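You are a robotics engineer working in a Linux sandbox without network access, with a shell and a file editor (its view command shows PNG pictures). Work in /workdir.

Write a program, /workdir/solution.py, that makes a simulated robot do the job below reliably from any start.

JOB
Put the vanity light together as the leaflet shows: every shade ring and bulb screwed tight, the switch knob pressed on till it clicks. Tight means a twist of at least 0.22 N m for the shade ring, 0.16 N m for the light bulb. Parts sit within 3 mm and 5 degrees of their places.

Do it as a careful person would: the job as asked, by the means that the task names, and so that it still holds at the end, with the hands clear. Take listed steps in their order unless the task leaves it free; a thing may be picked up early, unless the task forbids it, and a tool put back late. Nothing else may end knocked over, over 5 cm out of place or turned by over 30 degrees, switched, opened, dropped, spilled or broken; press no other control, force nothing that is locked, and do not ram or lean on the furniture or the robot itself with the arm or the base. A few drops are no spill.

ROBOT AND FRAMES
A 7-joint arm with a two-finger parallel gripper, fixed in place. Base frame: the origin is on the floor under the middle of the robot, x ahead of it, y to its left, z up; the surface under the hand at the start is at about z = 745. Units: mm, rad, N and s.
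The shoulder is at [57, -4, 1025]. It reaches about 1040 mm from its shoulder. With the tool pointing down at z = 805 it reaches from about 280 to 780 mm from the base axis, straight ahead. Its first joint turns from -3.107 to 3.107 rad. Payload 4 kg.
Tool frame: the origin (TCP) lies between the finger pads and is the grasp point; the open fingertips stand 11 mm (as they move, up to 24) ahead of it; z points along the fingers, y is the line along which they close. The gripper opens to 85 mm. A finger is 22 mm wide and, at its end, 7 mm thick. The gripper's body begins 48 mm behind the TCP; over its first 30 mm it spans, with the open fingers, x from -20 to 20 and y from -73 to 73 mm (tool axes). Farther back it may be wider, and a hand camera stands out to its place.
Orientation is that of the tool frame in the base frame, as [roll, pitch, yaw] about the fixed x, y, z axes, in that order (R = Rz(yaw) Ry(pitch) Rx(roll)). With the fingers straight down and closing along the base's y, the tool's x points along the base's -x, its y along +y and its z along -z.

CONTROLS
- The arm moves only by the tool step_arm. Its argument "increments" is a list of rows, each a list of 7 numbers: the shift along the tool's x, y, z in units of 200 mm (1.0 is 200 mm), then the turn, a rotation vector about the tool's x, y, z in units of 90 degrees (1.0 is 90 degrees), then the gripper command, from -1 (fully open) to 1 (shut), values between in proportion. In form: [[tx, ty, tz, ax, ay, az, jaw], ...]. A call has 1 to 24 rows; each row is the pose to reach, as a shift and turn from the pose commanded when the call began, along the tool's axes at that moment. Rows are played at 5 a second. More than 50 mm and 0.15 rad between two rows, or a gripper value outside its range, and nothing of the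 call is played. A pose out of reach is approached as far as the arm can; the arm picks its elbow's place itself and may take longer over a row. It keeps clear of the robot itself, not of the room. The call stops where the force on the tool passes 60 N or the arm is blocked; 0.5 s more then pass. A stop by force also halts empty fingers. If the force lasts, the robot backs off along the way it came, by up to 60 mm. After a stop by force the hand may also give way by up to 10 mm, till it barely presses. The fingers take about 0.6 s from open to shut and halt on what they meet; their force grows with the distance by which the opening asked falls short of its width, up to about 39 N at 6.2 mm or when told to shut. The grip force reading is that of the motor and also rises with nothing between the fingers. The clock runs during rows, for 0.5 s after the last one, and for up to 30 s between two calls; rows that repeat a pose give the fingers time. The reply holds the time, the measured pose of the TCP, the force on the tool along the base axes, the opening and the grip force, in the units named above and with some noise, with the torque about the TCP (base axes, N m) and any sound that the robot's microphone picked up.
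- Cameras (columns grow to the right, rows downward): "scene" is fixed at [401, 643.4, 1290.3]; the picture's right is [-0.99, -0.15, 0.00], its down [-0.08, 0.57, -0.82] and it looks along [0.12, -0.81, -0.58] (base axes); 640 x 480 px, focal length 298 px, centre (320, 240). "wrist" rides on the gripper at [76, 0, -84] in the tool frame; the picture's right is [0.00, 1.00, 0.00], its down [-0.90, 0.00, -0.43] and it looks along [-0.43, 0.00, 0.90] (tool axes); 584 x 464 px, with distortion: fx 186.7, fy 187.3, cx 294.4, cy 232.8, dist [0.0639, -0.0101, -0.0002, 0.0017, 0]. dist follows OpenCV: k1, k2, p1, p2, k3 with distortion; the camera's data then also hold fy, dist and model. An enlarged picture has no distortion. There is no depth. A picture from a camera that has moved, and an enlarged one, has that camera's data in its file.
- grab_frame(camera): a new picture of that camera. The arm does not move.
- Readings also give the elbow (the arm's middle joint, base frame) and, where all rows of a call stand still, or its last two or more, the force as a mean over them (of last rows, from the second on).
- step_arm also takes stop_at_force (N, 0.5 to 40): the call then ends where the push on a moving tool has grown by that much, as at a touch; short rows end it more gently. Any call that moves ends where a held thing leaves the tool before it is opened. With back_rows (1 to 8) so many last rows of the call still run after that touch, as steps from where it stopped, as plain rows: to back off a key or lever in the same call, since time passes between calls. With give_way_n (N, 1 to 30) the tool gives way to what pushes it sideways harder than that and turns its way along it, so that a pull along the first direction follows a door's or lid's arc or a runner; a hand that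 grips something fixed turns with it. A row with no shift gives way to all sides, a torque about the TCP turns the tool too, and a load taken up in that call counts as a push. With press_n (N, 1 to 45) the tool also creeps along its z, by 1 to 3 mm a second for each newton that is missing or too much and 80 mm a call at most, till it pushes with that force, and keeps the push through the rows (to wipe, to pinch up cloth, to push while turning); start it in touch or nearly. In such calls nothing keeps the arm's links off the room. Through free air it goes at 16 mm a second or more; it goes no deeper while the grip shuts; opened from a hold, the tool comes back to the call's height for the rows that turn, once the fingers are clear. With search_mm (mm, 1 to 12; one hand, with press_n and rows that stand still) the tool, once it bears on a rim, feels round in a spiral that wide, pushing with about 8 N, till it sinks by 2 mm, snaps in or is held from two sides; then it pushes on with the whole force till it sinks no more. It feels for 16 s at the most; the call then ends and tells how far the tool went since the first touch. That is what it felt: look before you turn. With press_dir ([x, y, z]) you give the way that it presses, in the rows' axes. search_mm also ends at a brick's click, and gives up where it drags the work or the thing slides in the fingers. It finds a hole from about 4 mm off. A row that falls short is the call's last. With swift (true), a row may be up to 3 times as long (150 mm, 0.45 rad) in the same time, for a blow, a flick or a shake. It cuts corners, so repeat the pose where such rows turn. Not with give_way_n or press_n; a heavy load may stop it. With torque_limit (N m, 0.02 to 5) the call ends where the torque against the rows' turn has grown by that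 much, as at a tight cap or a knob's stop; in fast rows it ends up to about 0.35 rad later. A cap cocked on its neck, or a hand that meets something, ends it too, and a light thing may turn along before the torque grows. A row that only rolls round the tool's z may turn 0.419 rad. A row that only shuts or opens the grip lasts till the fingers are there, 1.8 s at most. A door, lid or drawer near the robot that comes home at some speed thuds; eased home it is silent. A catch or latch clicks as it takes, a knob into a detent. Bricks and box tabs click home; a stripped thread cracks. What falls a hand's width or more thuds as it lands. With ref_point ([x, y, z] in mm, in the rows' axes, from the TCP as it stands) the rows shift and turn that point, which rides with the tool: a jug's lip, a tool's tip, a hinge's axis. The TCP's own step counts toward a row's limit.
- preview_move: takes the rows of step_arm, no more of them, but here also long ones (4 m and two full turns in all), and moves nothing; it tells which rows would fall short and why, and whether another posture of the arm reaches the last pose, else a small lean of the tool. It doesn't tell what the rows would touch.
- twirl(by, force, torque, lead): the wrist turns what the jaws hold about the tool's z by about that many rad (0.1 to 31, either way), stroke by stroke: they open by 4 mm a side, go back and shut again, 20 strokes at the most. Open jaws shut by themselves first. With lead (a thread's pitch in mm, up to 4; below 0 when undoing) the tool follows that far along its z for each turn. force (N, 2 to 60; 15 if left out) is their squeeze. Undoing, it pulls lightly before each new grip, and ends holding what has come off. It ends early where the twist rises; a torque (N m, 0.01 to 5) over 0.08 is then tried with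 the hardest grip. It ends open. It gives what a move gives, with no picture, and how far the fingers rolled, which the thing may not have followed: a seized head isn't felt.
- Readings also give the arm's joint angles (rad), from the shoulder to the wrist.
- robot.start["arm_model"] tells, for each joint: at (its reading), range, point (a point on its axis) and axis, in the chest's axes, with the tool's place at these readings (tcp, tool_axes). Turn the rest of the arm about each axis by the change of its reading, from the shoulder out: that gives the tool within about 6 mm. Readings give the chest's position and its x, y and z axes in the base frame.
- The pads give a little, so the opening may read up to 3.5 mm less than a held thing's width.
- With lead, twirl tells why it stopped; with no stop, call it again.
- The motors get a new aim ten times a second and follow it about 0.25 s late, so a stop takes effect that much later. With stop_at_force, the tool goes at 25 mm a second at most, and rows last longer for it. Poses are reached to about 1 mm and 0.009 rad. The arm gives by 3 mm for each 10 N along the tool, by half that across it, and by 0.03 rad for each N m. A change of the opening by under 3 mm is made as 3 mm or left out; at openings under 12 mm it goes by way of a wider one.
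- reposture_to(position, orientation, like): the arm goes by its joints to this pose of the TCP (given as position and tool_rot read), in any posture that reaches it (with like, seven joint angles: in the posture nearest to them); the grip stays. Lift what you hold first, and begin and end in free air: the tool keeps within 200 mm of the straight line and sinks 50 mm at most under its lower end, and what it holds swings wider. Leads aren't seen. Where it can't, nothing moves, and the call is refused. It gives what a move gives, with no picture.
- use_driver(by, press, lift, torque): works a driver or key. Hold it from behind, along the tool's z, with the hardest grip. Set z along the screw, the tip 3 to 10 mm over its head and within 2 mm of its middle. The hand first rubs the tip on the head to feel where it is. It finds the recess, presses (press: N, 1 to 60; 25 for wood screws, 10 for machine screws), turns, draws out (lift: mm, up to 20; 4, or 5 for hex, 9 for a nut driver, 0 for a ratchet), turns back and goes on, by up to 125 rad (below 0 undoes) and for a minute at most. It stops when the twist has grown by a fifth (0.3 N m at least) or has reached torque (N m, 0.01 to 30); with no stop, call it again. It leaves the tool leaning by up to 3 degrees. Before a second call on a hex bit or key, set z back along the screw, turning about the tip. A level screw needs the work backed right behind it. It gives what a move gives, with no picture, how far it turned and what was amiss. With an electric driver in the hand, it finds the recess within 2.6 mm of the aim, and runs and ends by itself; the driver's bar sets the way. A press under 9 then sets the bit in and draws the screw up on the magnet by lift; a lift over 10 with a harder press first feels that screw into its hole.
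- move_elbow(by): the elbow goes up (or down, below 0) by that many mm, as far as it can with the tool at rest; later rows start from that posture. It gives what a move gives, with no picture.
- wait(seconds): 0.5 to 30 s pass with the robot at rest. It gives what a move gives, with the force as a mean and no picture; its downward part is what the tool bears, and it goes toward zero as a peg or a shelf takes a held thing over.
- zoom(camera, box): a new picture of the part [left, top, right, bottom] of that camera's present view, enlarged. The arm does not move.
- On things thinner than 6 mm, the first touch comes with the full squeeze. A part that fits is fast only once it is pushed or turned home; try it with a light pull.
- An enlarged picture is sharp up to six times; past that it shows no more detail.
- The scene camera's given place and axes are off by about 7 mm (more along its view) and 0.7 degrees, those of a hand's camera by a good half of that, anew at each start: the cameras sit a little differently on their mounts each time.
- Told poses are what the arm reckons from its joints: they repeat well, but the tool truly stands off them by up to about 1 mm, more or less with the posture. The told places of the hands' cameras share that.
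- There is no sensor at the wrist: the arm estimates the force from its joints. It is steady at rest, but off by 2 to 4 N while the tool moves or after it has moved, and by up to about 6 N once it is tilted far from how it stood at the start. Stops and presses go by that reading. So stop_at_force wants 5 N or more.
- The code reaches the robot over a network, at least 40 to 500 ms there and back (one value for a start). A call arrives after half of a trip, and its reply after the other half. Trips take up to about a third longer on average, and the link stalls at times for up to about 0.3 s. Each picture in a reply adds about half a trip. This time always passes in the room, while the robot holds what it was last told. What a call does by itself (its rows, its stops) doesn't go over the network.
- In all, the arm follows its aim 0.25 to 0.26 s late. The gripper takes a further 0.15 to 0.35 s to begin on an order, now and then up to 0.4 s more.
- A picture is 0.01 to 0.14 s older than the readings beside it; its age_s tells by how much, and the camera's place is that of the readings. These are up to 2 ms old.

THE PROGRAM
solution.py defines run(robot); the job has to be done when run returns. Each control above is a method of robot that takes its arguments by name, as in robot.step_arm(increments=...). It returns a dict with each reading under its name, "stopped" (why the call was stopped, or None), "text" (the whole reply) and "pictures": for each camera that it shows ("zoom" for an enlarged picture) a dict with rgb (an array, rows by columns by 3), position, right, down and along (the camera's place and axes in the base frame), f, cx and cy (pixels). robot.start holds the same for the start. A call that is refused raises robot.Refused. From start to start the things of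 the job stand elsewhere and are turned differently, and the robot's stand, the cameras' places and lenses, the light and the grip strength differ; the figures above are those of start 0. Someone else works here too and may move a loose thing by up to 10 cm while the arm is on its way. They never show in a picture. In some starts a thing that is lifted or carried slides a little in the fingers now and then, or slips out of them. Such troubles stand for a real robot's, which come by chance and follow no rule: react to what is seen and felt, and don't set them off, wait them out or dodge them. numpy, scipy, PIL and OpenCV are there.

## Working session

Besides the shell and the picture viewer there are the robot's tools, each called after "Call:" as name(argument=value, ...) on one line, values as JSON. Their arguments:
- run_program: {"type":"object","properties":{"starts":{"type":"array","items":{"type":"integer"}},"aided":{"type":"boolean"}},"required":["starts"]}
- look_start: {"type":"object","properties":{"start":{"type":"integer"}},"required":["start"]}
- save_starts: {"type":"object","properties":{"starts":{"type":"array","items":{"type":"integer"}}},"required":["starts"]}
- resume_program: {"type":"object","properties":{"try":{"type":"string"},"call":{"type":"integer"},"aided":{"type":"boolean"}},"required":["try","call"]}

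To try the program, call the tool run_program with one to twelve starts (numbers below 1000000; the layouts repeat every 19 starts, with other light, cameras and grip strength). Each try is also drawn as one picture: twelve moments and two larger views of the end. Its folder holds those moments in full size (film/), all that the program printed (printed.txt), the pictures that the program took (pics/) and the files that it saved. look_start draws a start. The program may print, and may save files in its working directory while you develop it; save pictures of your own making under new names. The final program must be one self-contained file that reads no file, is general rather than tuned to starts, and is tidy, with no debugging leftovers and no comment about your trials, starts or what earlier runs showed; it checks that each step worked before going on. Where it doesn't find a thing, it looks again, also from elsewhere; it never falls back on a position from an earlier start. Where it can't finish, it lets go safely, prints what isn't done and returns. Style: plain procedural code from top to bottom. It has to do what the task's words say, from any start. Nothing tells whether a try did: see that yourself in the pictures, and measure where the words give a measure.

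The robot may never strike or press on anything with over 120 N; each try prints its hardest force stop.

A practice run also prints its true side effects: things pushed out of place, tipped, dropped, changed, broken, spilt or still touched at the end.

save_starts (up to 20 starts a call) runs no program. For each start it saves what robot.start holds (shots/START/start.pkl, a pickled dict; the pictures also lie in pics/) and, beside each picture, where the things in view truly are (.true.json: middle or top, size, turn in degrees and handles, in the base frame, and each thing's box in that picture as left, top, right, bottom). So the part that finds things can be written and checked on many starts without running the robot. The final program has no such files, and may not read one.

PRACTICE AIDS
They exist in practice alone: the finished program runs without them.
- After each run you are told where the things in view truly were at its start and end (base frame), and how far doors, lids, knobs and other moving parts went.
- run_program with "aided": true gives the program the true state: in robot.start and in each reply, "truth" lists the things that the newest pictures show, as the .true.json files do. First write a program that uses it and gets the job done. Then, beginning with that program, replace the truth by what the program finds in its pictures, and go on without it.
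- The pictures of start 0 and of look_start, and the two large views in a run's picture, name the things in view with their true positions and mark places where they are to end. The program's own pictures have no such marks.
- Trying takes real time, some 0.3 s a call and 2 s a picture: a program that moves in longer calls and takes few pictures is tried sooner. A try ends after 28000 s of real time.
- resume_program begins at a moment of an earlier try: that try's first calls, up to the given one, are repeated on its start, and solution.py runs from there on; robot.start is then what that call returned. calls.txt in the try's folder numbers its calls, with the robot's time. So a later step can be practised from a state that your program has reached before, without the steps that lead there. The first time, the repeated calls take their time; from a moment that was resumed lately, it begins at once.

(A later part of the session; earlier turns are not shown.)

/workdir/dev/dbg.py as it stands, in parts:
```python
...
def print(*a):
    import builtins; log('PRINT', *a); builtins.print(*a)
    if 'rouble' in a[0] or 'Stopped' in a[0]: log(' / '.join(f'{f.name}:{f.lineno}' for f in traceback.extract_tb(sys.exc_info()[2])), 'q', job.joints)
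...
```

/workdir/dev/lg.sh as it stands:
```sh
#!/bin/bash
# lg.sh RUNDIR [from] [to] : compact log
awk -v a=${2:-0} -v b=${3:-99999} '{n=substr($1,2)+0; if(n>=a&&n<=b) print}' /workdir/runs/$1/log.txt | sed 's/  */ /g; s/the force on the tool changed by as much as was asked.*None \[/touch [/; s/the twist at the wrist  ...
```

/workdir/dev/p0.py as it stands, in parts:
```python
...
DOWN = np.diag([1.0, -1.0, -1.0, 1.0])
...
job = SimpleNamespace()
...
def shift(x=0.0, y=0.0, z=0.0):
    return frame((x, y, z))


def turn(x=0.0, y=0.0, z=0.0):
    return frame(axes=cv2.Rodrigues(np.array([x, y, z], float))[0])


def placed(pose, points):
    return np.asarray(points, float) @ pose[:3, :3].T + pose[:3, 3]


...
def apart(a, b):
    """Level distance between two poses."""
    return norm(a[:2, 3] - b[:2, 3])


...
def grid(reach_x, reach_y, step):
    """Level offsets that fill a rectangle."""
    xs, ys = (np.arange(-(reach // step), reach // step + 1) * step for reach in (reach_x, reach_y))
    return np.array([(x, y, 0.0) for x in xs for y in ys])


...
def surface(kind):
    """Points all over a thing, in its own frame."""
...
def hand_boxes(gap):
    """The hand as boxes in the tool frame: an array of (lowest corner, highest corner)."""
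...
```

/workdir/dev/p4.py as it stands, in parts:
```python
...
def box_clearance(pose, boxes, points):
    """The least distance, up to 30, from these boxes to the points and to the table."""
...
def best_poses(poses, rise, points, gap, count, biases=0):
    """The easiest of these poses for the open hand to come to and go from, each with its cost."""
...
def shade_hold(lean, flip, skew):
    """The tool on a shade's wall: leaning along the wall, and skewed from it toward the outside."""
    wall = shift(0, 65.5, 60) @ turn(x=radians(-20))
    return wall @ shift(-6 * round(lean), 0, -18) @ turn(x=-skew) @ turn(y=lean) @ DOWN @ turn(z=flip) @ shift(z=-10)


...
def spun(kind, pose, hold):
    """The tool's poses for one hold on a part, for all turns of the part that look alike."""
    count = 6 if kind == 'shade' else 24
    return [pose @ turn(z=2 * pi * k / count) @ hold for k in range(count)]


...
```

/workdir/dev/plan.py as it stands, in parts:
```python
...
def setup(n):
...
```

```bash
cd /workdir; cat dev/p0.py | sed -n 1,140p; bash dev/lg.sh runs/032_start123 2>/dev/null | tail -50 || true; ls runs/032_start123 | head -50; cat dev/dbg.py; cat dev/rp.py
```

```text
"""Put the vanity light together: knob, three shades, three shade rings, three bulbs.

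Poses are 4 x 4 matrices in the base frame; lengths are in mm and angles in rad. A part's own z is
its axis, upward as it sits on the lamp. The bar's x runs along its sockets toward the switch stem.
"""
from functools import lru_cache
from itertools import combinations, product
from types import SimpleNamespace

import cv2
import numpy as np
from numpy import pi, radians
from numpy.linalg import inv, norm
from scipy.optimize import least_squares
from scipy.spatial import ConvexHull, KDTree
from scipy.spatial.transform import Rotation

# The robot.
TABLE_GUESS = 745.0
UPPER_ARM, FOREARM, HAND_LENGTH = 420.8, 314.4, 309.6
CAMERA_PLACE = (76.9, 0.0, -84.5)
CAMERA_AXES = np.array([[0, -0.9028, -0.4301], [1, 0, 0], [0, -0.4301, 0.9028]])
OPEN = 85.0
DOWN = np.diag([1.0, -1.0, -1.0, 1.0])

# The lamp. Heights are over the table.
SOCKET_SPACING, SOCKET_TOP, FLANGE_TOP, PLATE_TOP = 160.0, 72.0, 34.0, 22.0
STEM_ALONG, STEM_TOP = 252.1, 40.0
GLOBE, HOLDER_TOP, HOLDER_DEPTH = 23.5, 22.0, 18.0

# Half sections (radius, height) of the round things, from the top over the outside to the bottom.
PROFILES = {
    'socket': [(15.17, 0), (19, 0), (19, -30)],
    'mouth': [(15.17, 0), (19, 0), (19, -3)],
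    'stem': [(2, 0), (3, -1), (3, -13), (8.85, -13), (8.85, -17)],
    'knob': [(0, 11), (5, 10.8), (9.7, 9.8), (11.9, 7.8), (11.65, -11), (3, -11)],
    'ring': [(19.85, 15), (23.2, 15), (23.2, -15), (19.85, -15)],
    'globe': [(GLOBE * np.sin(a), GLOBE * np.cos(a)) for a in np.linspace(0, 2.0, 13)],
}
PROFILES['bulb'] = PROFILES['globe'] + [(15, -25.5), (13.35, -34.8), (12.7, -37), (12.7, -53.3), (11.2, -56),
                                        (4.7, -59.4), (0, -59.4)]

PROFILES['mounted ring'] = PROFILES['ring']
KNURL = {'knob': 4.5, 'ring': 4.0, 'mounted ring': 4.0}

# The parts, in the leaflet's order.
#   width, opening: the fingers' gap on the part, and round it
#   set_at, home: the height of its origin where it is set on the lamp, and where it is fast
#   rise, leeway: how far over set_at it is held before it goes on, and may stop yet count as on
#   push: the force that it may meet on its way on
#   pitch, turn_at: its thread, and the height over its origin to turn it at
PARTS = {
    'knob': SimpleNamespace(count=1, width=23.6, opening=36.0, set_at=39.4, home=38.0, rise=20.0, leeway=10.0, push=6.0),
    'shade': SimpleNamespace(count=3, width=2.9, opening=26.0, set_at=34.0, home=34.0, rise=48.0, leeway=15.0, push=8.0),
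    'ring': SimpleNamespace(count=3, width=47.0, opening=58.0, set_at=61.0, home=52.0, rise=35.0, leeway=9.0, push=8.0,
                            pitch=3.0, turn_at=22.0),
    'bulb': SimpleNamespace(count=3, width=46.4, opening=56.0, set_at=119.0, home=108.0, rise=21.0, leeway=3.5, push=8.0,
                            pitch=3.63, turn_at=2.0),
}
THREAD_TURNS = 3
TIGHT = 0.38  # N m: enough for ring and bulb, with a margin for the noise of the reading

job = SimpleNamespace()


# ---------------------------------------------------------------- poses

def frame(position=(0, 0, 0), axes=np.eye(3)):
    pose = np.eye(4)
    pose[:3, :3], pose[:3, 3] = axes, position
    return pose


def shift(x=0.0, y=0.0, z=0.0):
    return frame((x, y, z))


def turn(x=0.0, y=0.0, z=0.0):
    return frame(axes=cv2.Rodrigues(np.array([x, y, z], float))[0])


def placed(pose, points):
    return np.asarray(points, float) @ pose[:3, :3].T + pose[:3, 3]


def turned_about(pose, rotation):
    """The pose turned about its own origin, by a rotation given in base axes."""
    return frame(pose[:3, 3], rotation[:3, :3] @ pose[:3, :3])


def rotation_vector(pose):
    return Rotation.from_matrix(pose[:3, :3]).as_rotvec()


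def heading(pose):
    return np.arctan2(pose[1, 0], pose[0, 0])


def tilt(pose):
    """Angle between the pose's z axis and the vertical, whichever way it points."""
    return np.arccos(min(1.0, abs(pose[2, 2])))


def angle_between(a, b):
    return np.arccos(np.clip((np.sum(a[:3, :3] * b[:3, :3]) - 1) / 2, -1, 1))


def distance(a, b):
    return norm(a[:3, 3] - b[:3, 3])


def apart(a, b):
    """Level distance between two poses."""
    return norm(a[:2, 3] - b[:2, 3])


def wrapped(angle):
    return (angle + pi) % (2 * pi) - pi


def unit(vectors):
    return vectors / np.maximum(norm(vectors, axis=-1, keepdims=True), 1e-9)


def grid(reach_x, reach_y, step):
    """Level offsets that fill a rectangle."""
    xs, ys = (np.arange(-(reach // step), reach // step + 1) * step for reach in (reach_x, reach_y))
    return np.array([(x, y, 0.0) for x in xs for y in ys])


# ---------------------------------------------------------------- shapes

def circle(radius, height, spacing):
    """Points of a circle round the z axis, each with its direction (six columns)."""
    angles = np.linspace(0, 2 * pi, max(8, int(2 * pi * radius / spacing)), endpoint=False)
    c, s, zero = np.cos(angles), np.sin(angles), 0 * angles
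    return np.column_stack([radius * c, radius * s, zero + height, -s, c, zero])


def line(start, end, spacing):
calls.txt
d061_hold_knob.jpg
d062_place_stem.jpg
d071_inspect_knob.jpg
d082_inspect_knob.jpg
d103_hold_shade.jpg
d104_place_mouth.jpg
d113_inspect_shade.jpg
d132_hold_shade.jpg
d133_place_mouth.jpg
d142_inspect_shade.jpg
film
film.png
log.txt
pics
printed.txt
solution.py
trace.txt
z004.pkl
z006.pkl
z008.pkl
z010.pkl
z012.pkl
z014.pkl
z016.pkl
z018.pkl
z020.pkl
z022.pkl
z026.pkl
z027.pkl
z030.pkl
z031.pkl
z034.pkl
z037.pkl
z040.pkl
z045.pkl
z048.pkl
z053.pkl
z061.pkl
z062.pkl
z071.pkl
z082.pkl
z085.pkl
z090.pkl
z095.pkl
z103.pkl
z104.pkl
z113.pkl
z116.pkl
z119.pkl


import pickle, time, traceback, sys
np.set_printoptions(precision=2, suppress=True, linewidth=200, legacy='1.25')
_L = SimpleNamespace(n=0, t=0, calls=0, f=None, g=None, t0=time.time(), truth=[])
_N = {'knob': 'switch knob', 'shade': 'glass shade', 'ring': 'shade ring', 'bulb': 'light bulb', 'globe': 'light bulb'}
def _true(kind, pose):
    c = placed(pose, {'shade': [0, 0, 30], 'bulb': [0, 0, -18], 'globe': [0, 0, -18]}.get(kind, [0, 0, 0]))
    ts = [t for t in _L.truth if t['name'] == _N.get(kind)]
    if not ts: return ''
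    t = min(ts, key=lambda t: norm(t['centre'] - c))
    return f' | true-est {np.round(t["centre"] - c, 1)} tilt {t["tilt"]} est {np.degrees(tilt(pose)):.0f}'
def log(*a, dbg=None, at=None):
    s = f'[{_L.calls} {_L.t:.0f}s] ' + ' '.join(str(np.round(x, 2) if isinstance(x, float) else x) for x in a)
    if at is not None: s += _true(*at)
    if dbg is not None:
        pic, kind, pose = dbg
        s += _true(kind, pose)
        im = (pic.smooth ** 2 * 255).astype(np.uint8); im[pic.clear == 0] //= 2
        e = outline(kind, pose, camera(pic)[:3, 3], 2.)
        for u in project(pic, placed(pose, e[:, :3])): cv2.circle(im, tuple(int(round(v)) for v in np.clip(u, -999, 999)), 1, (255, 0, 0), -1)
        cv2.imwrite(f'd{_L.calls:03d}_{a[0]}_{kind}.jpg', im[..., ::-1])
    _L.f.write(s + '\n'); _L.f.flush()
class _R:
    def __init__(s, r): s.r = r; s.start = r.start; s.Refused = r.Refused
    def __getattr__(s, n):
        def f(**k):
            r = getattr(s.r, n)(**k); _L.calls += 1; _L.t = r.get('time_s', _L.t)
            if r.get('truth'): _L.truth = r['truth']
            if n == 'zoom':
                z = dict(r['pictures']['zoom']); z['rgb'] = cv2.imencode('.png', z['rgb'])[1]
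                pickle.dump(dict(shot=z, truth=r.get('truth'), job={a: b for a, b in vars(job).items() if a != 'robot'}, stack=[f.name for f in traceback.extract_stack()]), open(f'z{_L.calls:03d}.pkl', 'wb'))
            fr = sys._getframe(1); st = []
            while fr and len(st) < 4: st.append(fr.f_code.co_name); fr = fr.f_back
            if n != 'preview_move':
                _L.g.write(f'{_L.calls} {_L.t:.1f} {n} {"<".join(st)} {({a: b for a, b in k.items() if a != "increments"})} rows {len(k.get("increments", []))} p {r.get("position")} F {r.get("force")} T {r.get("torque")} gap {r.get("finger_gap")} ff {r.get("finger_force")} q {r.get("joint angles")} {r.get("stopped")} {r.get("heard")}\n')
                if n == 'zoom' and r.get('truth'): _L.g.write('    ' + '; '.join(f'{t["name"].split()[-1]} {[int(v) for v in t["centre"]]} {t["yaw"]:.0f} {t["tilt"]}' for t in r['truth'] if t['name'] in list(_N.values()) + ['lamp bar', 'bulb holder', 'leaflet']) + '\n')
                _L.g.flush()
            if n != 'twirl' and (r.get('stopped') or r.get('heard')): log('  >>', n, str(r.get('stopped'))[:70], r.get('heard'), r.get('position'), r.get('force'), r.get('finger_gap'))
            if n == 'twirl' and r.get('heard'): log('  >> heard', r['heard'])
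            if 'would fall short' in r: log('  preview:', r['would fall short'][:150])
            return r
        return f
def print(*a):
    import builtins; log('PRINT', *a); builtins.print(*a)
    if 'rouble' in a[0] or 'Stopped' in a[0]: log(' / '.join(f'{f.name}:{f.lineno}' for f in traceback.extract_tb(sys.exc_info()[2])), 'q', job.joints)
_run = run
def run(robot):
    _L.f = open('log.txt', 'w'); _L.g = open('trace.txt', 'w')
    try: _run(_R(robot))
    finally: log('end; real', round(time.time() - _L.t0), 'cpu', round(time.process_time()))
# replay helper: load a dumped zoom picture with the job's state
import pickle,glob,time,sys,re
exec(''.join(open(f'/workdir/dev/p{i}.py').read() for i in range(6)))
np.set_printoptions(precision=2,suppress=True,linewidth=170,legacy='1.25')
def log(*a,**k): pass
NM={'knob': 'switch knob', 'shade': 'glass shade', 'ring': 'shade ring', 'bulb': 'light bulb', 'globe': 'light bulb'}
job.doubted=[]
def load(path,hide_load=False):
    d=pickle.load(open(path,'rb')); vars(job).update(d['job']); s=dict(d['shot']); s['rgb']=cv2.imdecode(s['rgb'],1)
    p=as_picture(s,job.tool[:3,3],job.gap,load_in_hand() if hide_load else None); p.rgb=s['rgb']; p.truth=d['truth']; p.stack=d['stack']; p.path=path
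    return p
_IDX={}
def dumps(pattern,fn):
    out=[]
    for d in sorted(glob.glob(f'/workdir/runs/{pattern}')):
        for l in open(d+'/trace.txt'):
            w=l.split()
            if len(w)>3 and w[2]=='zoom' and fn in w[3]: out.append(f'{d}/z{int(w[0]):03d}.pkl')
    return out
def true_centre(p,kind,near):
    ts=[t for t in p.truth if t['name']==NM[kind]]
    return min(ts,key=lambda t:norm(np.array(t['centre'])-near)) if ts else None
def draw(p,items=(),txt='',scale=1):
    im=p.rgb.copy()
    for kind,pose,*c in items:
        for u in project(p,placed(pose,outline(kind,pose,camera(p)[:3,3],2.)[:,:3])): cv2.circle(im,tuple(int(round(v)) for v in np.clip(u,-999,999)),1,c[0] if c else (255,0,0),-1)
    cv2.putText(im,txt or p.path[-16:-4],(5,20),0,.6,(0,255,0),2)
    return cv2.resize(im,None,fx=scale,fy=scale,interpolation=cv2.INTER_AREA)
def sheet(ims,cols,out='/workdir/v/a.jpg'):
    h,w=ims[0].shape[:2]; ims=[cv2.resize(i,(w,h)) for i in ims]; ims+=[np.zeros_like(ims[0])]*(-len(ims)%cols)
    cv2.imwrite(out,np.vstack([np.hstack(ims[i:i+cols]) for i in range(0,len(ims),cols)])[...,::-1])
```

```bash
cd /workdir; cut -c1-260 runs/032_start123/log.txt | head -60; ls runs/032_start123/z* | tail -5
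```

```text
[40 69s] stem {0: 0.15942028985507245, 2: 0.7878787878787878} 744.68 [ 72.49   6.04 -86.23]
[40 69s]    candidate holder 1.0 [510.  89. 745.] 0.0
[40 69s]    candidate holder 0.65 [510. 164. 745.] 0.0
[40 69s]    candidate holder 0.57 [510.  14. 745.] 0.0
[40 69s]    candidate knob 0.97 [574.  12. 756.] 0.0
[40 69s]    candidate knob 0.43 [470. 220. 756.] 0.0
[40 69s]    candidate knob 0.42 [ 639. -166.  756.] 0.0
[40 69s] stock [('knob', array([574.,  12.])), ('shade', array([792., 661.])), ('shade', array([ 521., -170.])), ('shade', array([536., 660.])), ('ring', array([565., 468.])), ('ring', array([467., 322.])), ('ring', array([423., 106.])), ('bulb', array([451., 
[45 92s] track [0, 1, 2]
[45 92s]    bar [ 0.42 -0.25] 0.01 99.94
[45 92s] bring knob [(0.3, array([574.,  12.]), 0)]
[48 95s] confirm holder 1.0 [ 0.09  0.51 -0.32]
[48 95s] confirm knob 1.0 [0.28 0.48 0.02] | true-est [0.2 1.4 0.3] tilt 0 est 0
[48 95s] confirm ring 0.9 [ 0.23  0.6  -0.29] | true-est [-0.3  1.1  0.3] tilt 0 est 0
[48 95s] confirm bulb 0.92 [ 0.41 -0.44 -0.15] | true-est [-0.5  0.8  0.5] tilt 79 est 78
[48 95s] confirm knob 1.0 [0.01 0.   0.  ] | true-est [0.2 1.4 0.3] tilt 0 est 0
[51 98s] plan knob pick [  0.02 514.   773.65  -0.    -0.    -0.03] place [ -0.07 649.12 802.08  -0.     0.    -0.14] hold [0. 0. 0.] 18.0
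[53 101s] confirm knob 0.98 [-0.25  0.23 -0.02] | true-est [0.4 1.1 0.4] tilt 0 est 0
[61 117s] hold knob 0.85 [-0.03 -0.15 -0.27] [ 0.01 -0.01  0.  ] | true-est [0.4 0.  0.2] tilt 0 est 0
[62 117s] place knob [-0.71  0.33  0.  ] -0.02
[66 123s]   >> step_arm stopped in row 9: the force on the tool changed by as much as was aske None [707.5, -44.3, 809.7] [-0.1, 0.1, -1.0] 24.0
[66 123s] put on knob [0.29 0.36 7.92]
[71 128s] inspect knob 0.98 [ 0.1  -0.04  1.72] [-0.23  0.23  0.03] | true-est [ 0.2  0.9 -0.4] tilt 0 est 0
[76 138s]   >> step_arm None snap [707.7, -44.8, 817.8] [-8.3, 0.4, 20.2] 0.0
[76 138s] press 20 [ 0.86 -0.04 -1.16] True
[82 145s] inspect knob 0.98 [-0.14  0.06 -0.15] [-0.27 -0.01 -0.  ] | true-est [0.1 0.6 0.5] tilt 0 est 0
[85 150s] track [0, 1, 2]
[85 150s]    bar [ 0.51 -0.42] 0.01 99.93
[85 150s] bring shade [(4.0, array([792., 661.]), 0), (0.4, array([ 521., -170.]), 2), (0.5, array([536., 660.]), 0)]
[90 157s] confirm shade 0.89 [-0.27  0.36 -0.62] | true-est [0.9 1.  0.7] tilt 0 est 0
[90 157s] confirm shade 0.89 [ 0.    0.01 -0.  ] | true-est [0.9 1.  0.7] tilt 0 est 0
[93 159s] plan shade pick [ -0.23 473.03 796.75  -0.34  -0.08   0.23] place [  0.16 616.15 831.16  -0.32  -0.14   0.42] hold [-20.   0.   0.] 81.82
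[95 162s] confirm shade 0.88 [0.69 0.03 0.84] | true-est [ 0.2  0.9 -0.1] tilt 0 est 0
[103 179s] hold shade 0.67 [0.08 0.39 0.36] [ 0.05 -0.43 -0.4 ] | true-est [0.1 0.9 0. ] tilt 0 est 1
[104 179s] place shade [-0.06  0.29  0.  ] 0.35
[108 188s]   >> step_arm stopped in row 23: the force on the tool changed by as much as was ask None [668.5, 101.1, 831.4] [-0.2, 0.1, 1.8] 2.9
[108 188s] put on shade [ 0.76  0.64 -0.  ]
[113 194s] inspect shade 0.74 [-0.6  -0.03  0.03] [-0.2  -0.01  0.23] | true-est [-0.4  0.3  0.3] tilt 0 est 0
[116 200s] track [0, 1, 2]
[116 200s]    bar [ 0.06 -0.5 ] 0.0 99.97
[116 200s] bring shade [(4.0, array([792., 661.]), 0), (0.5, array([536., 660.]), 0)]
[119 204s] confirm shade 0.89 [ 0.2   0.64 -0.06] | true-est [0.7 0.3 0.4] tilt 0 est 0
[119 204s] confirm ring 0.78 [0.39 0.27 0.01] | true-est [-0.2  0.8  0.3] tilt 0 est 0
[119 204s] confirm shade 0.89 [-0.01 -0.01  0.01] | true-est [0.7 0.3 0.4] tilt 0 est 0
[122 207s] plan shade pick [  0.93 753.93 797.07   0.1   -0.34  -1.29] place [  0.48 672.38 831.16   0.2   -0.28  -0.95] hold [  -0.  -31. -177.] 81.82
[124 211s] confirm shade 0.9 [ 0.27 -0.   -0.37] | true-est [0.4 0.3 0.8] tilt 0 est 0
[132 229s] hold shade 0.75 [ 0.33 -0.55  0.19] [0.3  0.11 0.3 ] | true-est [-0.5  0.1  1.4] tilt 1 est 0
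[133 229s] place shade [-0.36  0.11  0.  ] -0.9
[137 238s]   >> step_arm stopped in row 23: the force on the tool changed by as much as was ask None [655.7, 309.7, 830.1] [-0.6, 0.2, 1.6] 2.9
[137 238s] put on shade [-0.01 -0.27 -0.55]
[142 244s] inspect shade 0.67 [0.88 0.13 0.12] [ 0.09 -0.25  0.07] | true-est [0.3 0.5 0.2] tilt 0 est 0
[145 250s] track [0, 1, 2]
[145 250s]    bar [0.35 0.07] -0.01 99.89
[145 250s] bring shade [(4.4, array([792., 661.]), 1)]
[148 254s] confirm shade 0.87 [ 0.    0.46 -0.31] | true-est [0.7 1.2 0.7] tilt 0 est 0
[151 257s] plan shade pick [  0.72 922.8  794.82   0.18  -0.71   1.82] place [  0.34 606.04 831.16  -0.1   -0.33   1.28] hold [-42.   0.   0.] 83.14
[153 262s] confirm shade 0.11 [-0.01  1.69  0.42] | true-est [56.7 21.5  0.3] tilt 0 est 0
[156 268s] confirm shade 0.14 [-0.19  1.57  0.36] | true-est [56.9 21.6  0.3] tilt 0 est 0
[156 268s]    candidate shade 0.81 [847. 684. 744.] 0.0
[156 268s] relocate shade [54.96 22.31 -0.02] | true-est [1.8 0.9 0.7] tilt 0 est 0
runs/032_start123/z275.pkl
runs/032_start123/z279.pkl
runs/032_start123/z282.pkl
runs/032_start123/z286.pkl
runs/032_start123/z289.pkl
```

View /workdir/runs/032_start123/film.png

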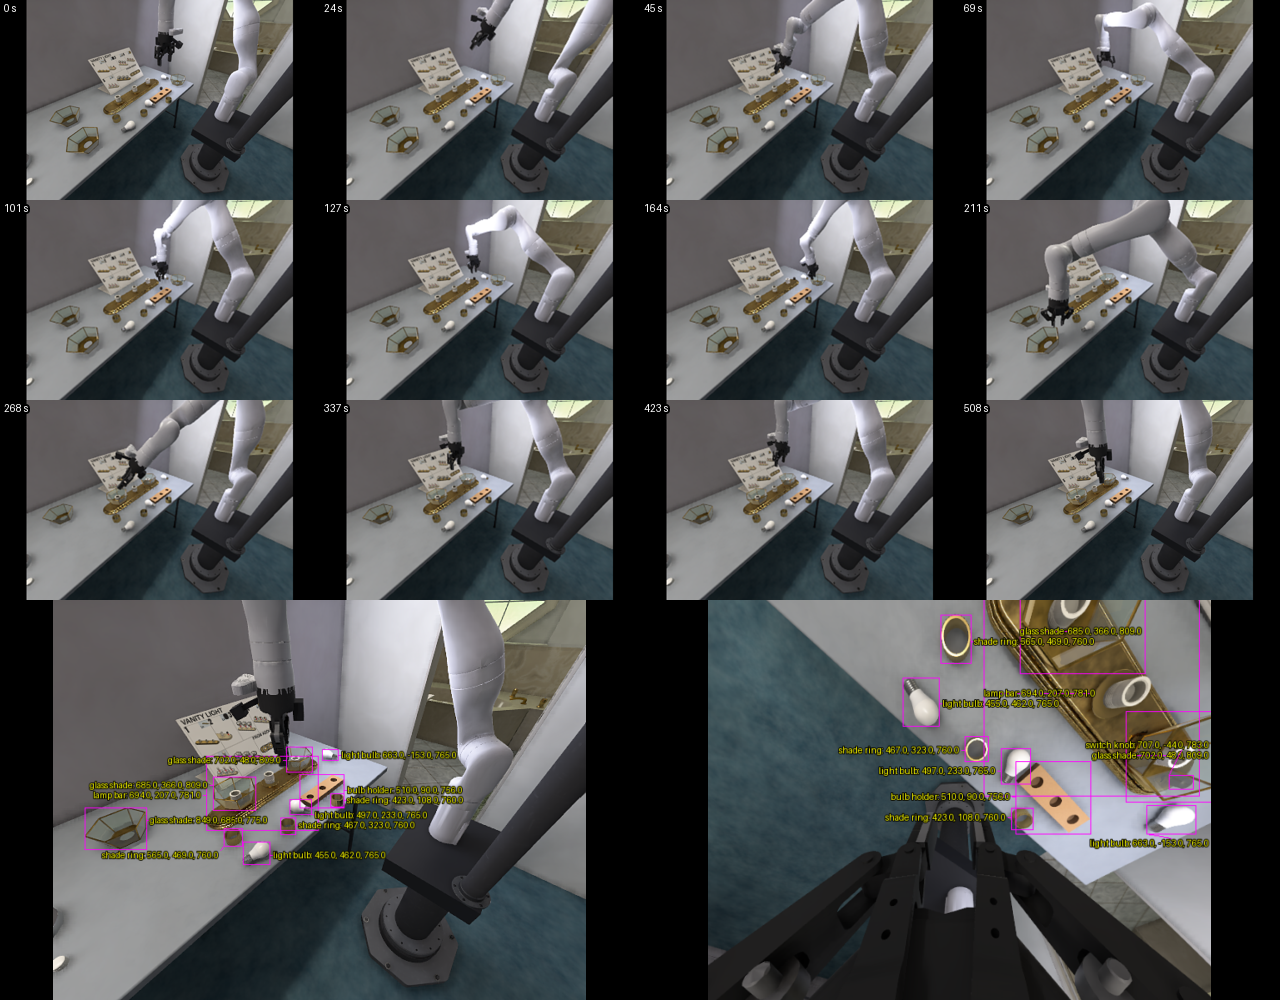

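```bash
cd /workdir; sed -n 140,300p dev/p0.py; cat dev/plan.py; cat dev/ed.py; sed -n 1,200p dev/sim.py
```

```text
def line(start, end, spacing):
    start, end = np.array(start, float), np.array(end, float)
    count = max(1, round(norm(end - start) / spacing))
    points = start + np.outer((np.arange(count) + 0.5) / count, end - start)
    return np.column_stack([points, np.tile(unit(end - start), (count, 1))])


def polygon(corners, spacing):
    return np.vstack([line(a, b, spacing) for a, b in zip(corners, np.roll(corners, -1, axis=0))])


def hexagon(apothem, height):
    """Corners of a hexagon, two of them on the x axis."""
    angles, radius = np.arange(6) * pi / 3, apothem / np.cos(pi / 6)
    return np.column_stack([radius * np.cos(angles), radius * np.sin(angles), np.full(6, height)])


def rectangle(half_x, half_y, height):
    return np.array([(-half_x, -half_y, height), (half_x, -half_y, height),
                     (half_x, half_y, height), (-half_x, half_y, height)], float)


LEAFLET_FACE = np.array([(0, -210, 0), (0, 210, 0), (135, 210, 265), (135, -210, 265)], float)


def seen_through(radius, height, other_height, eye, spacing):
    """The part of a bore's rim that shows from eye within its other rim."""
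    rim = circle(radius, height, spacing)
    crossing = rim[:, :2] + (eye[:2] - rim[:, :2]) * (other_height - height) / (eye[2] - height)
    return rim[norm(crossing, axis=1) < radius]


def shade_edges(eye, spacing):
    """Both sides of the rods round a shade's rim, and its floor with the hole."""
    rods = polygon(hexagon(65.4, 59.3), 3 * spacing)
    beside = np.column_stack([1.9 * unit(np.cross(rods[:, 3:], eye - rods[:, :3])), 0 * rods[:, 3:]])
    return np.vstack([rods + beside, rods - beside, polygon(hexagon(44, 2.4), 5 * spacing),
                      seen_through(20, 0, 2.4, eye, spacing), seen_through(20, 2.4, 0, eye, spacing)])


def round_edges(profile, eye, spacing):
    """Rims and silhouette of a round thing as seen from eye, given in the thing's own frame."""
    profile = np.array(profile, float)
    steps = unit(np.diff(profile, axis=0))
    normals = np.column_stack([-steps[:, 1], steps[:, 0]])
    off_axis, bearing = max(np.hypot(eye[0], eye[1]), 1e-6), np.arctan2(eye[1], eye[0])
    edges = []
    for index, (radius, height) in enumerate(profile):
        if radius == 0:
            continue
        rim = circle(radius, height, spacing)
        outward = rim[:, :2] @ eye[:2] / radius - radius
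        beside = normals[max(0, index - 1):index + 1]
        facing = np.outer(outward, beside[:, 0]) + (eye[2] - height) * beside[:, 1] > 0
        if len(beside) == 1:
            edges.append(rim[facing[:, 0] & (abs(beside[0, 1]) > 0.5)])
        else:
            sharp = beside[0] @ beside[1] < 0.6
            edges.append(rim[facing.any(axis=1) if sharp else facing[:, 0] != facing[:, 1]])
    for top, bottom, normal in zip(profile, profile[1:], normals):
        cosine = (top[0] + normal[1] * (top[1] - eye[2]) / max(normal[0], 1e-6)) / off_axis
        if abs(cosine) < 1:
            for angle in (bearing - np.arccos(cosine), bearing + np.arccos(cosine)):
                ends = [(r * np.cos(angle), r * np.sin(angle), z) for r, z in (top, bottom)]
                edges.append(line(*ends, spacing))
    return np.vstack(edges)


def thinned(edges, eye, spacing):
    """Of the edge points that eye sees in one spot, as on a rim seen edge on, only one."""
    across = unit(np.cross(eye, [0.6, 0.8, 0.0]))
    sights = unit(edges[:, :3] - eye) * norm(eye) / spacing
    cells = np.round(sights @ across) * 10000 + np.round(sights @ np.cross(unit(eye), across))
    return edges[np.unique(cells, return_index=True)[1]]


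def outline(kind, pose, eye, spacing):
    """The edges of a thing that show from eye: points and directions in the thing's own frame."""
    eye = placed(inv(pose), eye)
    if kind == 'leaflet':
        return polygon(LEAFLET_FACE, 3 * spacing)
    if kind == 'holder':
        holes = [circle(14.2, HOLDER_TOP, 2 * spacing) + [x, 0, 0, 0, 0, 0] for x in (-75, 0, 75)]
        return np.vstack(holes + [polygon(rectangle(105, 30, HOLDER_TOP), 2 * spacing)])
    if kind == 'shade':
        return shade_edges(eye, spacing)
    edges = round_edges(PROFILES[kind], eye, spacing)
    if kind == 'ring' and abs(eye[2]) > 16:
        near_end = np.copysign(15, eye[2])
        edges = np.vstack([edges, seen_through(19.85, -near_end, near_end, eye, spacing)])
    if kind == 'mouth':
        edges = np.vstack([edges, seen_through(13.6, -1.35, 0, eye, spacing)])
    if kind == 'bulb':
        collar = circle(13.35, -34.8, spacing)
        edges = np.vstack([edges, collar[collar[:, :2] @ eye[:2] > 13.35 ** 2]])
        sight = unit(eye - edges[:, :3])
        ahead = -(edges[:, :3] * sight).sum(axis=1)
        passing = norm(edges[:, :3] + sight * ahead[:, None], axis=1)
        edges = edges[(ahead < 0) | (passing > GLOBE - 0.5)]
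    return thinned(edges, eye, 0.75 * spacing)


def off_plate(points):
    """How far points, given in the bar's frame, lie outside the edge of its plate."""
    return np.hypot(np.maximum(np.abs(points[..., 0]) - 222.5, 0), points[..., 1]) - 62


@lru_cache(maxsize=None)
def surface(kind):
    """Points all over a thing, in its own frame."""
    if kind == 'shade':
        loops = [polygon(hexagon(45 + z * 0.36, z), 6) for z in np.linspace(0, 60, 9)]
        return np.vstack(loops + [polygon(hexagon(a, z), 4) for a, z in ((67.5, 60), (64, 60), (36, 2), (27, 2))])[:, :3]
    if kind == 'holder':
        return np.vstack([grid(105, 30, 5) + [0, 0, HOLDER_TOP], polygon(rectangle(105, 30, 10), 7)[:, :3]])
    if kind == 'leaflet':
        rows = [line((x - 6, -215, z), (x - 6, 215, z), 11) for x, z in np.linspace((0, 0), (135, 270), 28)]
        return np.vstack(rows + [polygon(rectangle(97, 210, 2) + [97, 0, 0], 11)])[:, :3]
    if kind == 'bar':
        plate = grid(285, 62, 7.75)
        plate = plate[off_plate(plate) < 1] + [0, 0, PLATE_TOP]
        socket = np.vstack([surface('socket') + [0, 0, SOCKET_TOP], circle(35, FLANGE_TOP, 6)[:, :3]])
        return np.vstack([plate, surface('stem') + [STEM_ALONG, 0, STEM_TOP]]
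                         + [socket + [k * SOCKET_SPACING, 0, 0] for k in (-1, 0, 1)])
    profile = np.array(PROFILES[kind], float)
    section = np.vstack([np.linspace(a, b, int(norm(b - a) // 6) + 1, endpoint=False)
                         for a, b in zip(profile, profile[1:])] + [profile[-1]])
    return np.vstack([circle(radius, height, 5) for radius, height in section])[:, :3]


@lru_cache(maxsize=None)
def part_boxes(kind):
    """A part as a stack of three boxes, in its own frame."""
    points = surface(kind)
    levels = np.linspace(points[:, 2].min(), points[:, 2].max(), 4)
    slabs = [points[(points[:, 2] > low - 4) & (points[:, 2] < high + 4)] for low, high in zip(levels, levels[1:])]
    return np.array([(slab.min(axis=0), slab.max(axis=0)) for slab in slabs])


@lru_cache(maxsize=None)
def hand_boxes(gap):
    """The hand as boxes in the tool frame: an array of (lowest corner, highest corner)."""
    half = gap / 2
    tip = fingertip(gap)
    finger = [((-11, half, tip - 7), (11, half + 7, tip)),
              ((-11, half, tip - 40), (11, half + 13, tip - 7)),
              ((-19.5, half * 0.5, tip - 54), (19.5, half + 31, tip - 40)),
              ((-19.5, 0, -84), (19.5, 62 + gap * 0.135, tip - 54))]
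    other = [((low[0], -high[1], low[2]), (high[0], -low[1], high[2])) for low, high in finger]
    body = [((-38, -40, -190), (38, 40, -82)), ((-54, -17, -120), (-30, 17, -83)),
            ((30, -20, -135), (96, 20, -82)), ((35, -45, -165), (80, 45, -135)),
            ((-47, -47, -360), (47, 47, -190)), ((-20, -45, -84), (20, 45, -47))]
    return np.array(finger + other + body, float)


def fingertip(gap):
    return np.sqrt(57 ** 2 - (gap / 2 - 6) ** 2) - 32.8


def corners(boxes):
    return boxes[:, np.array(list(product((0, 1), repeat=3))), [0, 1, 2]]
import pickle,time,sys
exec(''.join(open(f'/workdir/dev/p{i}.py').read() for i in range(6)))
np.set_printoptions(precision=2,suppress=True,linewidth=170,legacy='1.25')
LAY=pickle.load(open('/workdir/data/layouts.pkl','rb'))
def log(*a,**k): pass
def setup(n):
    L=LAY[n]
    vars(job).update(bar=L['bar'],holder=new_thing('holder'),leaflet=L['leaflet'],table=745.,held=None,shoulder=np.array([60,0,1025.]),mount=frame(CAMERA_PLACE,CAMERA_AXES),
        parts=[new_thing(k) for k,p in L['parts']],gap=85.,opening=85.)
    for t,p in zip(job.parts+[job.holder],[p for k,p in L['parts']]+[L['holder']]): t.pose,t.lost=p,False
    job.parts.sort(key=lambda p:list(PARTS).index(p.kind))
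    points = obstacles(); feet = points[points[:, 2] < job.table + 25, :2]
    job.table_top = ConvexHull(feet).equations
    job.area = ConvexHull(np.vstack([feet, job.shoulder[:2] + grid(250, 250, 250)[:, :2]])).equations
def plot(extra=(),s=0.5):
    im=np.full((int(1500*s),int(1100*s),3),255,np.uint8)
    def px(p): return (int(p[0]*s),int((900-p[1])*s))
    for p in obstacles(): cv2.circle(im,px(p),0,(0,0,0),-1)
    for p in extra: cv2.circle(im,px(p),1,(255,0,0),-1)
    cv2.circle(im,px((60,0)),20,(0,0,255),1)
    return im
def edit(p,pairs):
    p='/workdir/dev/'+p; s=open(p).read()
    for a,b in pairs:
        if isinstance(a,tuple):
            i=s.index(a[0]); j=s.index(a[1],i) if a[1] else len(s); s=s[:i]+b+s[j:]
        else:
            assert s.count(a)==1,(p,a,s.count(a)); s=s.replace(a,b)
    open(p,'w').write(s)
# planning-only rehearsal: kinematic stand-in for the robot, perfect vision
exec(open('/workdir/dev/plan.py').read())
MSG=[]
def log(*a,**k):
    if a[0] in('move aside',): MSG.append(f'aside:{a[1]}')
    if a[0]=='bring' and a[1]!='shade': MSG.append(f'{a[1][0]}{min(c[0] for c in a[2])}')
    if a[0]=='plan' and a[1]=='shade': MSG.append(f'(s{a[3][1]:.0f},{np.degrees(norm(a[3][3:5])):.0f})')
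    if a[0]=='plan' and a[1]=='bulb': MSG.append(f'(h{a[7][1]:.0f},{a[7][0]:.0f},{a[8]:.0f})')
def can_follow(poses):
    prev=job.joints[6]
    for p in in_steps([job.tool]+list(poses),40,.2):
        q=joint_angles(p)
        if not 250<norm(wrist(p))<736 or abs(q[5])>2.1: return False
    return True
MINROOM=[99]
def play(poses,**k):
    job.tool=poses[-1]; job.joints=joint_angles(job.tool); job.gap=job.opening if job.opening else job.gap
    return dict(stopped=None)
def set_fingers(o):
    job.opening=o; job.gap=o if o else {36:23.6,26:2.9,58:47,56:46.4}.get(round(job.gap),0)
_feel=feel_way
def feel_way(pose,force=8.0):
    if job.held is not None and sys._getframe(1).f_code.co_name=='put_on': pose=shift(z=7)@pose
    play([pose]); return 0.
def hole_is_up(k,p): return stance(k.pose)==INVERTED
def picture_of(*a): return None
def confirm(*a): return True
def check_surroundings(p): pass
def track_bar(p): return True
def measure_hold(): pass
def measure_place(*a): pass
def reposture(p): MSG.append('REPOST'); play([p])
_let=let_go
def let_go():
    p=job.held; _let(); p.pose=at_rest(p.kind,p.pose) if p.socket is None else place_pose(p.kind,p.socket,PARTS[p.kind].set_at)
def finish(part):
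    home = place_pose(part.kind, part.socket, PARTS[part.kind].home); twist = np.clip(polar(job.tool)[5], -1.5, 1.5)
    viewpoint(pointing_down(placed(home, [0, 0, surface(part.kind)[:, 2].max() + 45]), twist), home, 50 if part.kind == 'shade' else 28)
    if part.kind in('ring','bulb'):
        g=part.pose[:3,3]+[0,0,PARTS[part.kind].turn_at]; set_fingers(62); travel(pointing_down(g+[0,0,50],twist))
        if tilt(pointing_down(g))>.01: MSG.append(f'lean{np.degrees(tilt(pointing_down(g))):.1f}')
    part.pose=home; part.done=True
def rehearse(n,mod=None):
    MSG.clear(); setup(n); job.robot=SimpleNamespace(Refused=KeyError,start=None); job.oriented=True; job.room_made=False; job.troubles=0; job.doubted=[]
    if mod: mod()
    play([from_polar(0,450,1050)]); t0=time.time()
    try:
        for k in range(45):
            if all(p.done for p in job.parts): break
            next_step()
        else: MSG.append('ENDLESS')
    except RuntimeError as e:
        import traceback; MSG.append('FAIL '+str(e)+' '+'/'.join(f.name for f in traceback.extract_tb(sys.exc_info()[2])))
    print(n,f'{time.time()-t0:.0f}s',' '.join(MSG),flush=True)
if __name__=='__main__':
    for n in sys.argv[1:]: rehearse(int(n))
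```

```bash
cd /workdir; cat > dev/y20.py <<'E'
exec(open('/workdir/dev/plan.py').read())
for n in range(19):
    setup(n)
    print(n, [(p.kind[0], round(apart(p.pose, shift(60,0)))) for p in job.parts if apart(p.pose, shift(60,0))>780])
setup(9)
job.area = ConvexHull(grid(2000,2000,2000)[:,:2]).equations
def reach(leans, skews, opening, yaw):
    best=0,None
    for d in range(960,1100,5):
        pose=shift(60+d,0,745)@turn(z=yaw); pts=placed(pose,surface('shade'))
        ok=[(l,s) for l in leans for s in skews for f in (0,pi) if best_poses(spun('shade',pose,shade_hold(radians(l),f,radians(s))),25,pts,opening,1)]
        if ok: best=d,sorted(set(ok))
        else: break
    return best
for leans,skews,op in [([0,15,-15,30,-30],[0,12,22],26),([0,15,-15,30,-30,45,-45,60,-60],[0,12,22],26),([0,15,-15,30,-30,45,-45,60,-60],[0,12,22,30],26),([0,15,-15,30,-30,45,-45,60,-60],[0,12,22,32,42],36),([0,15,-15,30,-30,45,-45,60,-60],[0,12,22,32,42,50],44)]:
    print(leans,skews,op,[reach(leans,skews,op,radians(y)) for y in (0,10,20,30)])
E
OMP_NUM_THREADS=1 python3 dev/y20.py
```

```text
0 [('s', 831)]
1 [('s', 952), ('s', 805)]
2 [('s', 812)]
3 [('s', 885)]
4 [('s', 858), ('s', 799)]
5 [('s', 927)]
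6 [('s', 873)]
7 [('s', 917)]
8 [('s', 781)]
9 [('s', 813), ('s', 986)]
10 [('s', 793), ('s', 952)]
11 [('s', 840)]
12 [('s', 958), ('s', 846)]
13 [('k', 805), ('s', 944)]
14 [('s', 888)]
15 [('s', 922)]
16 [('s', 947)]
17 [('s', 903)]
18 [('s', 875)]
[0, 15, -15, 30, -30] [0, 12, 22] 26 [(995, [(-15, 22), (15, 22)]), (1005, [(-15, 22)]), (1005, [(-15, 22)]), (1000, [(0, 22)])]
[0, 15, -15, 30, -30, 45, -45, 60, -60] [0, 12, 22] 26 [(995, [(-15, 22), (15, 22)]), (1005, [(-15, 22)]), (1005, [(-15, 22)]), (1000, [(0, 22)])]
[0, 15, -15, 30, -30, 45, -45, 60, -60] [0, 12, 22, 30] 26 [(1020, [(-15, 30), (15, 30)]), (1030, [(-15, 30)]), (1030, [(-15, 30)]), (1030, [(0, 30)])]
[0, 15, -15, 30, -30, 45, -45, 60, -60] [0, 12, 22, 32, 42] 36 [(1025, [(-15, 32), (15, 32)]), (1040, [(-15, 32)]), (1055, [(0, 42)]), (1065, [(0, 42)])]
[0, 15, -15, 30, -30, 45, -45, 60, -60] [0, 12, 22, 32, 42, 50] 44 [(1025, [(-15, 32), (15, 32)]), (1040, [(-15, 32)]), (1040, [(-15, 32)]), (1040, [(0, 32)])]
```

```bash
cd /workdir; cat > dev/y21.py <<'E'
exec(open('/workdir/dev/plan.py').read())
setup(9)
job.area = ConvexHull(grid(2000,2000,2000)[:,:2]).equations
def sh(lean, flip, skew, down=18, back=10, along=6):
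    wall = shift(0, 65.5, 60) @ turn(x=radians(-20))
    return wall @ shift(-along * round(lean), 0, -down) @ turn(x=-skew) @ turn(y=lean) @ DOWN @ turn(z=flip) @ shift(z=-back)
pose=shift(0,0,745); pts=placed(pose,surface('shade'))
for op in (26,32,36):
  boxes = hand_boxes(op).copy(); boxes[:,0,2]-=50
  for down,back in ((18,10),(16,12),(15,13),(14,14)):
    print(op,down,back)
    for s in (22,30,36,42,48):
        print('   skew',s,[ (l,round(box_clearance(pose@sh(radians(l),0,radians(s),down,back),boxes,pts),1)) for l in (0,15,25,30)])
E
OMP_NUM_THREADS=1 python3 dev/y21.py
```

```text
26 18 10
   skew 22 [(0, 5.1), (15, 2.7), (25, 0.6), (30, 0.0)]
   skew 30 [(0, 3.0), (15, 3.0), (25, 0.0), (30, 0.0)]
   skew 36 [(0, 1.6), (15, 1.6), (25, 0.0), (30, 0.0)]
   skew 42 [(0, 0.3), (15, 0.1), (25, -1.5), (30, -3.0)]
   skew 48 [(0, -2.6), (15, -5.0), (25, -7.1), (30, -8.3)]
26 16 12
   skew 22 [(0, 5.9), (15, 5.9), (25, 2.2), (30, 1.3)]
   skew 30 [(0, 4.0), (15, 4.0), (25, 2.1), (30, 0.0)]
   skew 36 [(0, 2.8), (15, 2.8), (25, 2.8), (30, 0.3)]
   skew 42 [(0, 1.6), (15, 1.6), (25, 1.2), (30, -0.3)]
   skew 48 [(0, 0.0), (15, -2.4), (25, -4.5), (30, -5.7)]
26 15 13
   skew 22 [(0, 6.3), (15, 6.1), (25, 4.0), (30, 2.4)]
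   skew 30 [(0, 4.5), (15, 3.9), (25, 3.8), (30, 1.4)]
   skew 36 [(0, 3.0), (15, 2.4), (25, 2.4), (30, 2.0)]
   skew 42 [(0, 1.3), (15, 1.1), (25, 1.1), (30, 1.1)]
   skew 48 [(0, 0.0), (15, -1.1), (25, -3.2), (30, -4.5)]
26 14 14
   skew 22 [(0, 6.6), (15, 6.6), (25, 5.8), (30, 3.7)]
   skew 30 [(0, 5.0), (15, 4.3), (25, 3.4), (30, 3.2)]
   skew 36 [(0, 3.9), (15, 2.5), (25, 1.8), (30, 2.0)]
   skew 42 [(0, 2.5), (15, 0.7), (25, 0.4), (30, 0.5)]
   skew 48 [(0, 1.1), (15, 0.0), (25, -2.0), (30, -3.2)]
32 18 10
   skew 22 [(0, 8.1), (15, 4.0), (25, 1.2), (30, 0.1)]
   skew 30 [(0, 6.0), (15, 3.8), (25, 0.3), (30, 0.0)]
   skew 36 [(0, 4.2), (15, 3.1), (25, 0.0), (30, 0.0)]
   skew 42 [(0, 2.0), (15, 0.6), (25, -2.0), (30, -3.5)]
   skew 48 [(0, -3.2), (15, -5.6), (25, -7.7), (30, -8.9)]
32 16 12
   skew 22 [(0, 8.9), (15, 7.5), (25, 3.6), (30, 2.1)]
   skew 30 [(0, 7.0), (15, 7.0), (25, 2.9), (30, 1.3)]
   skew 36 [(0, 5.8), (15, 4.9), (25, 3.3), (30, 0.7)]
   skew 42 [(0, 4.6), (15, 3.3), (25, 0.7), (30, -0.8)]
   skew 48 [(0, -0.5), (15, -3.0), (25, -5.1), (30, -6.3)]
32 15 13
   skew 22 [(0, 9.3), (15, 9.1), (25, 5.2), (30, 3.4)]
   skew 30 [(0, 7.5), (15, 6.9), (25, 4.8), (30, 2.5)]
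   skew 36 [(0, 5.9), (15, 5.4), (25, 5.1), (30, 2.5)]
   skew 42 [(0, 4.3), (15, 4.1), (25, 2.1), (30, 0.5)]
   skew 48 [(0, 0.8), (15, -1.7), (25, -3.8), (30, -5.1)]
32 14 14
   skew 22 [(0, 9.6), (15, 9.5), (25, 6.9), (30, 5.1)]
   skew 30 [(0, 8.0), (15, 7.1), (25, 6.4), (30, 4.2)]
   skew 36 [(0, 6.3), (15, 5.3), (25, 4.8), (30, 4.3)]
   skew 42 [(0, 4.5), (15, 3.6), (25, 3.4), (30, 1.9)]
   skew 48 [(0, 2.1), (15, -0.4), (25, -2.6), (30, -3.8)]
36 18 10
   skew 22 [(0, 9.8), (15, 5.0), (25, 2.0), (30, 1.1)]
   skew 30 [(0, 8.0), (15, 4.4), (25, 0.8), (30, 0.3)]
   skew 36 [(0, 5.8), (15, 5.0), (25, 0.2), (30, 0.0)]
   skew 42 [(0, 3.3), (15, 0.3), (25, -2.3), (30, -3.8)]
   skew 48 [(0, -3.5), (15, -5.9), (25, -8.0), (30, -9.2)]
36 16 12
   skew 22 [(0, 10.9), (15, 8.4), (25, 4.6), (30, 2.8)]
   skew 30 [(0, 9.0), (15, 8.2), (25, 3.8), (30, 2.3)]
   skew 36 [(0, 7.8), (15, 6.1), (25, 3.8), (30, 1.3)]
   skew 42 [(0, 5.9), (15, 3.1), (25, 0.4), (30, -1.1)]
   skew 48 [(0, -0.9), (15, -3.3), (25, -5.5), (30, -6.7)]
36 15 13
   skew 22 [(0, 11.3), (15, 10.2), (25, 6.1), (30, 4.2)]
   skew 30 [(0, 9.5), (15, 8.9), (25, 5.5), (30, 3.5)]
   skew 36 [(0, 7.9), (15, 7.3), (25, 5.6), (30, 3.1)]
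   skew 42 [(0, 6.3), (15, 4.5), (25, 1.8), (30, 0.2)]
   skew 48 [(0, 0.4), (15, -2.0), (25, -4.2), (30, -5.4)]
36 14 14
   skew 22 [(0, 11.6), (15, 11.4), (25, 7.8), (30, 5.8)]
   skew 30 [(0, 10.0), (15, 9.0), (25, 7.4), (30, 5.1)]
   skew 36 [(0, 8.2), (15, 7.3), (25, 6.8), (30, 4.9)]
   skew 42 [(0, 6.4), (15, 5.6), (25, 3.1), (30, 1.6)]
   skew 48 [(0, 1.7), (15, -0.7), (25, -2.9), (30, -4.2)]
```

```bash
cd /workdir; cat > dev/y22.py <<'E'
exec(open('/workdir/dev/plan.py').read())
setup(9)
job.area = ConvexHull(grid(2000,2000,2000)[:,:2]).equations
def sh(lean, flip, skew, shallow):
    wall = shift(0, 65.5, 60) @ turn(x=radians(-20))
    return wall @ shift(-6 * round(lean), 0, shallow-18) @ turn(x=-skew) @ turn(y=lean) @ DOWN @ turn(z=flip) @ shift(z=-10-shallow)
def reach(H, opening, yaw):
    best=0,None
    for d in range(990,1100,5):
        pose=shift(60+d,0,745)@turn(z=yaw); pts=placed(pose,surface('shade'))
        ok=[(l,s) for l,s,h in H for f in (0,pi) if best_poses(spun('shade',pose,sh(radians(l),f,radians(s),h)),25,pts,opening,1)]
        if ok: best=d,sorted(set(ok))
        else: break
    return best
L=[0,15,-15,30,-30]
for op in (26,30,32):
  for sk in ([(32,3),(40,4)],[(32,3),(42,4)],[(31,3),(38,4),(45,4)]):
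    H=[(l,s,h) for l in L for s,h in sk]
    print(op,sk,[reach(H,op,radians(y)) for y in (0,10,20,30)])
E
OMP_NUM_THREADS=1 python3 dev/y22.py
```

```text
26 [(32, 3), (40, 4)] [(1030, [(-15, 32), (15, 32)]), (1040, [(-15, 32)]), (1055, [(0, 40)]), (1065, [(0, 40)])]
26 [(32, 3), (42, 4)] [(1030, [(-15, 32), (15, 32)]), (1040, [(-15, 32), (0, 42)]), (1060, [(0, 42)]), (1070, [(0, 42)])]
26 [(31, 3), (38, 4), (45, 4)] [(1025, [(-15, 31), (15, 31)]), (1040, [(-15, 31)]), (1055, [(0, 38)]), (1060, [(0, 38)])]
30 [(32, 3), (40, 4)] [(1060, [(-30, 40), (30, 40)]), (1065, [(-15, 40)]), (1065, [(-15, 40)]), (1065, [(0, 40)])]
30 [(32, 3), (42, 4)] [(1050, [(-15, 42), (15, 42)]), (1065, [(-15, 42)]), (1070, [(-15, 42)]), (1070, [(0, 42)])]
30 [(31, 3), (38, 4), (45, 4)] [(1060, [(-30, 38), (30, 38)]), (1060, [(-15, 38)]), (1065, [(0, 45)]), (1075, [(0, 45)])]
32 [(32, 3), (40, 4)] [(1060, [(-30, 40), (30, 40)]), (1065, [(-15, 40)]), (1065, [(-15, 40)]), (1065, [(0, 40)])]
32 [(32, 3), (42, 4)] [(1050, [(-15, 42), (15, 42)]), (1065, [(-15, 42)]), (1070, [(-15, 42)]), (1070, [(0, 42)])]
32 [(31, 3), (38, 4), (45, 4)] [(1060, [(-30, 38), (30, 38)]), (1060, [(-15, 38)]), (1065, [(0, 45)]), (1075, [(0, 45)])]
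```

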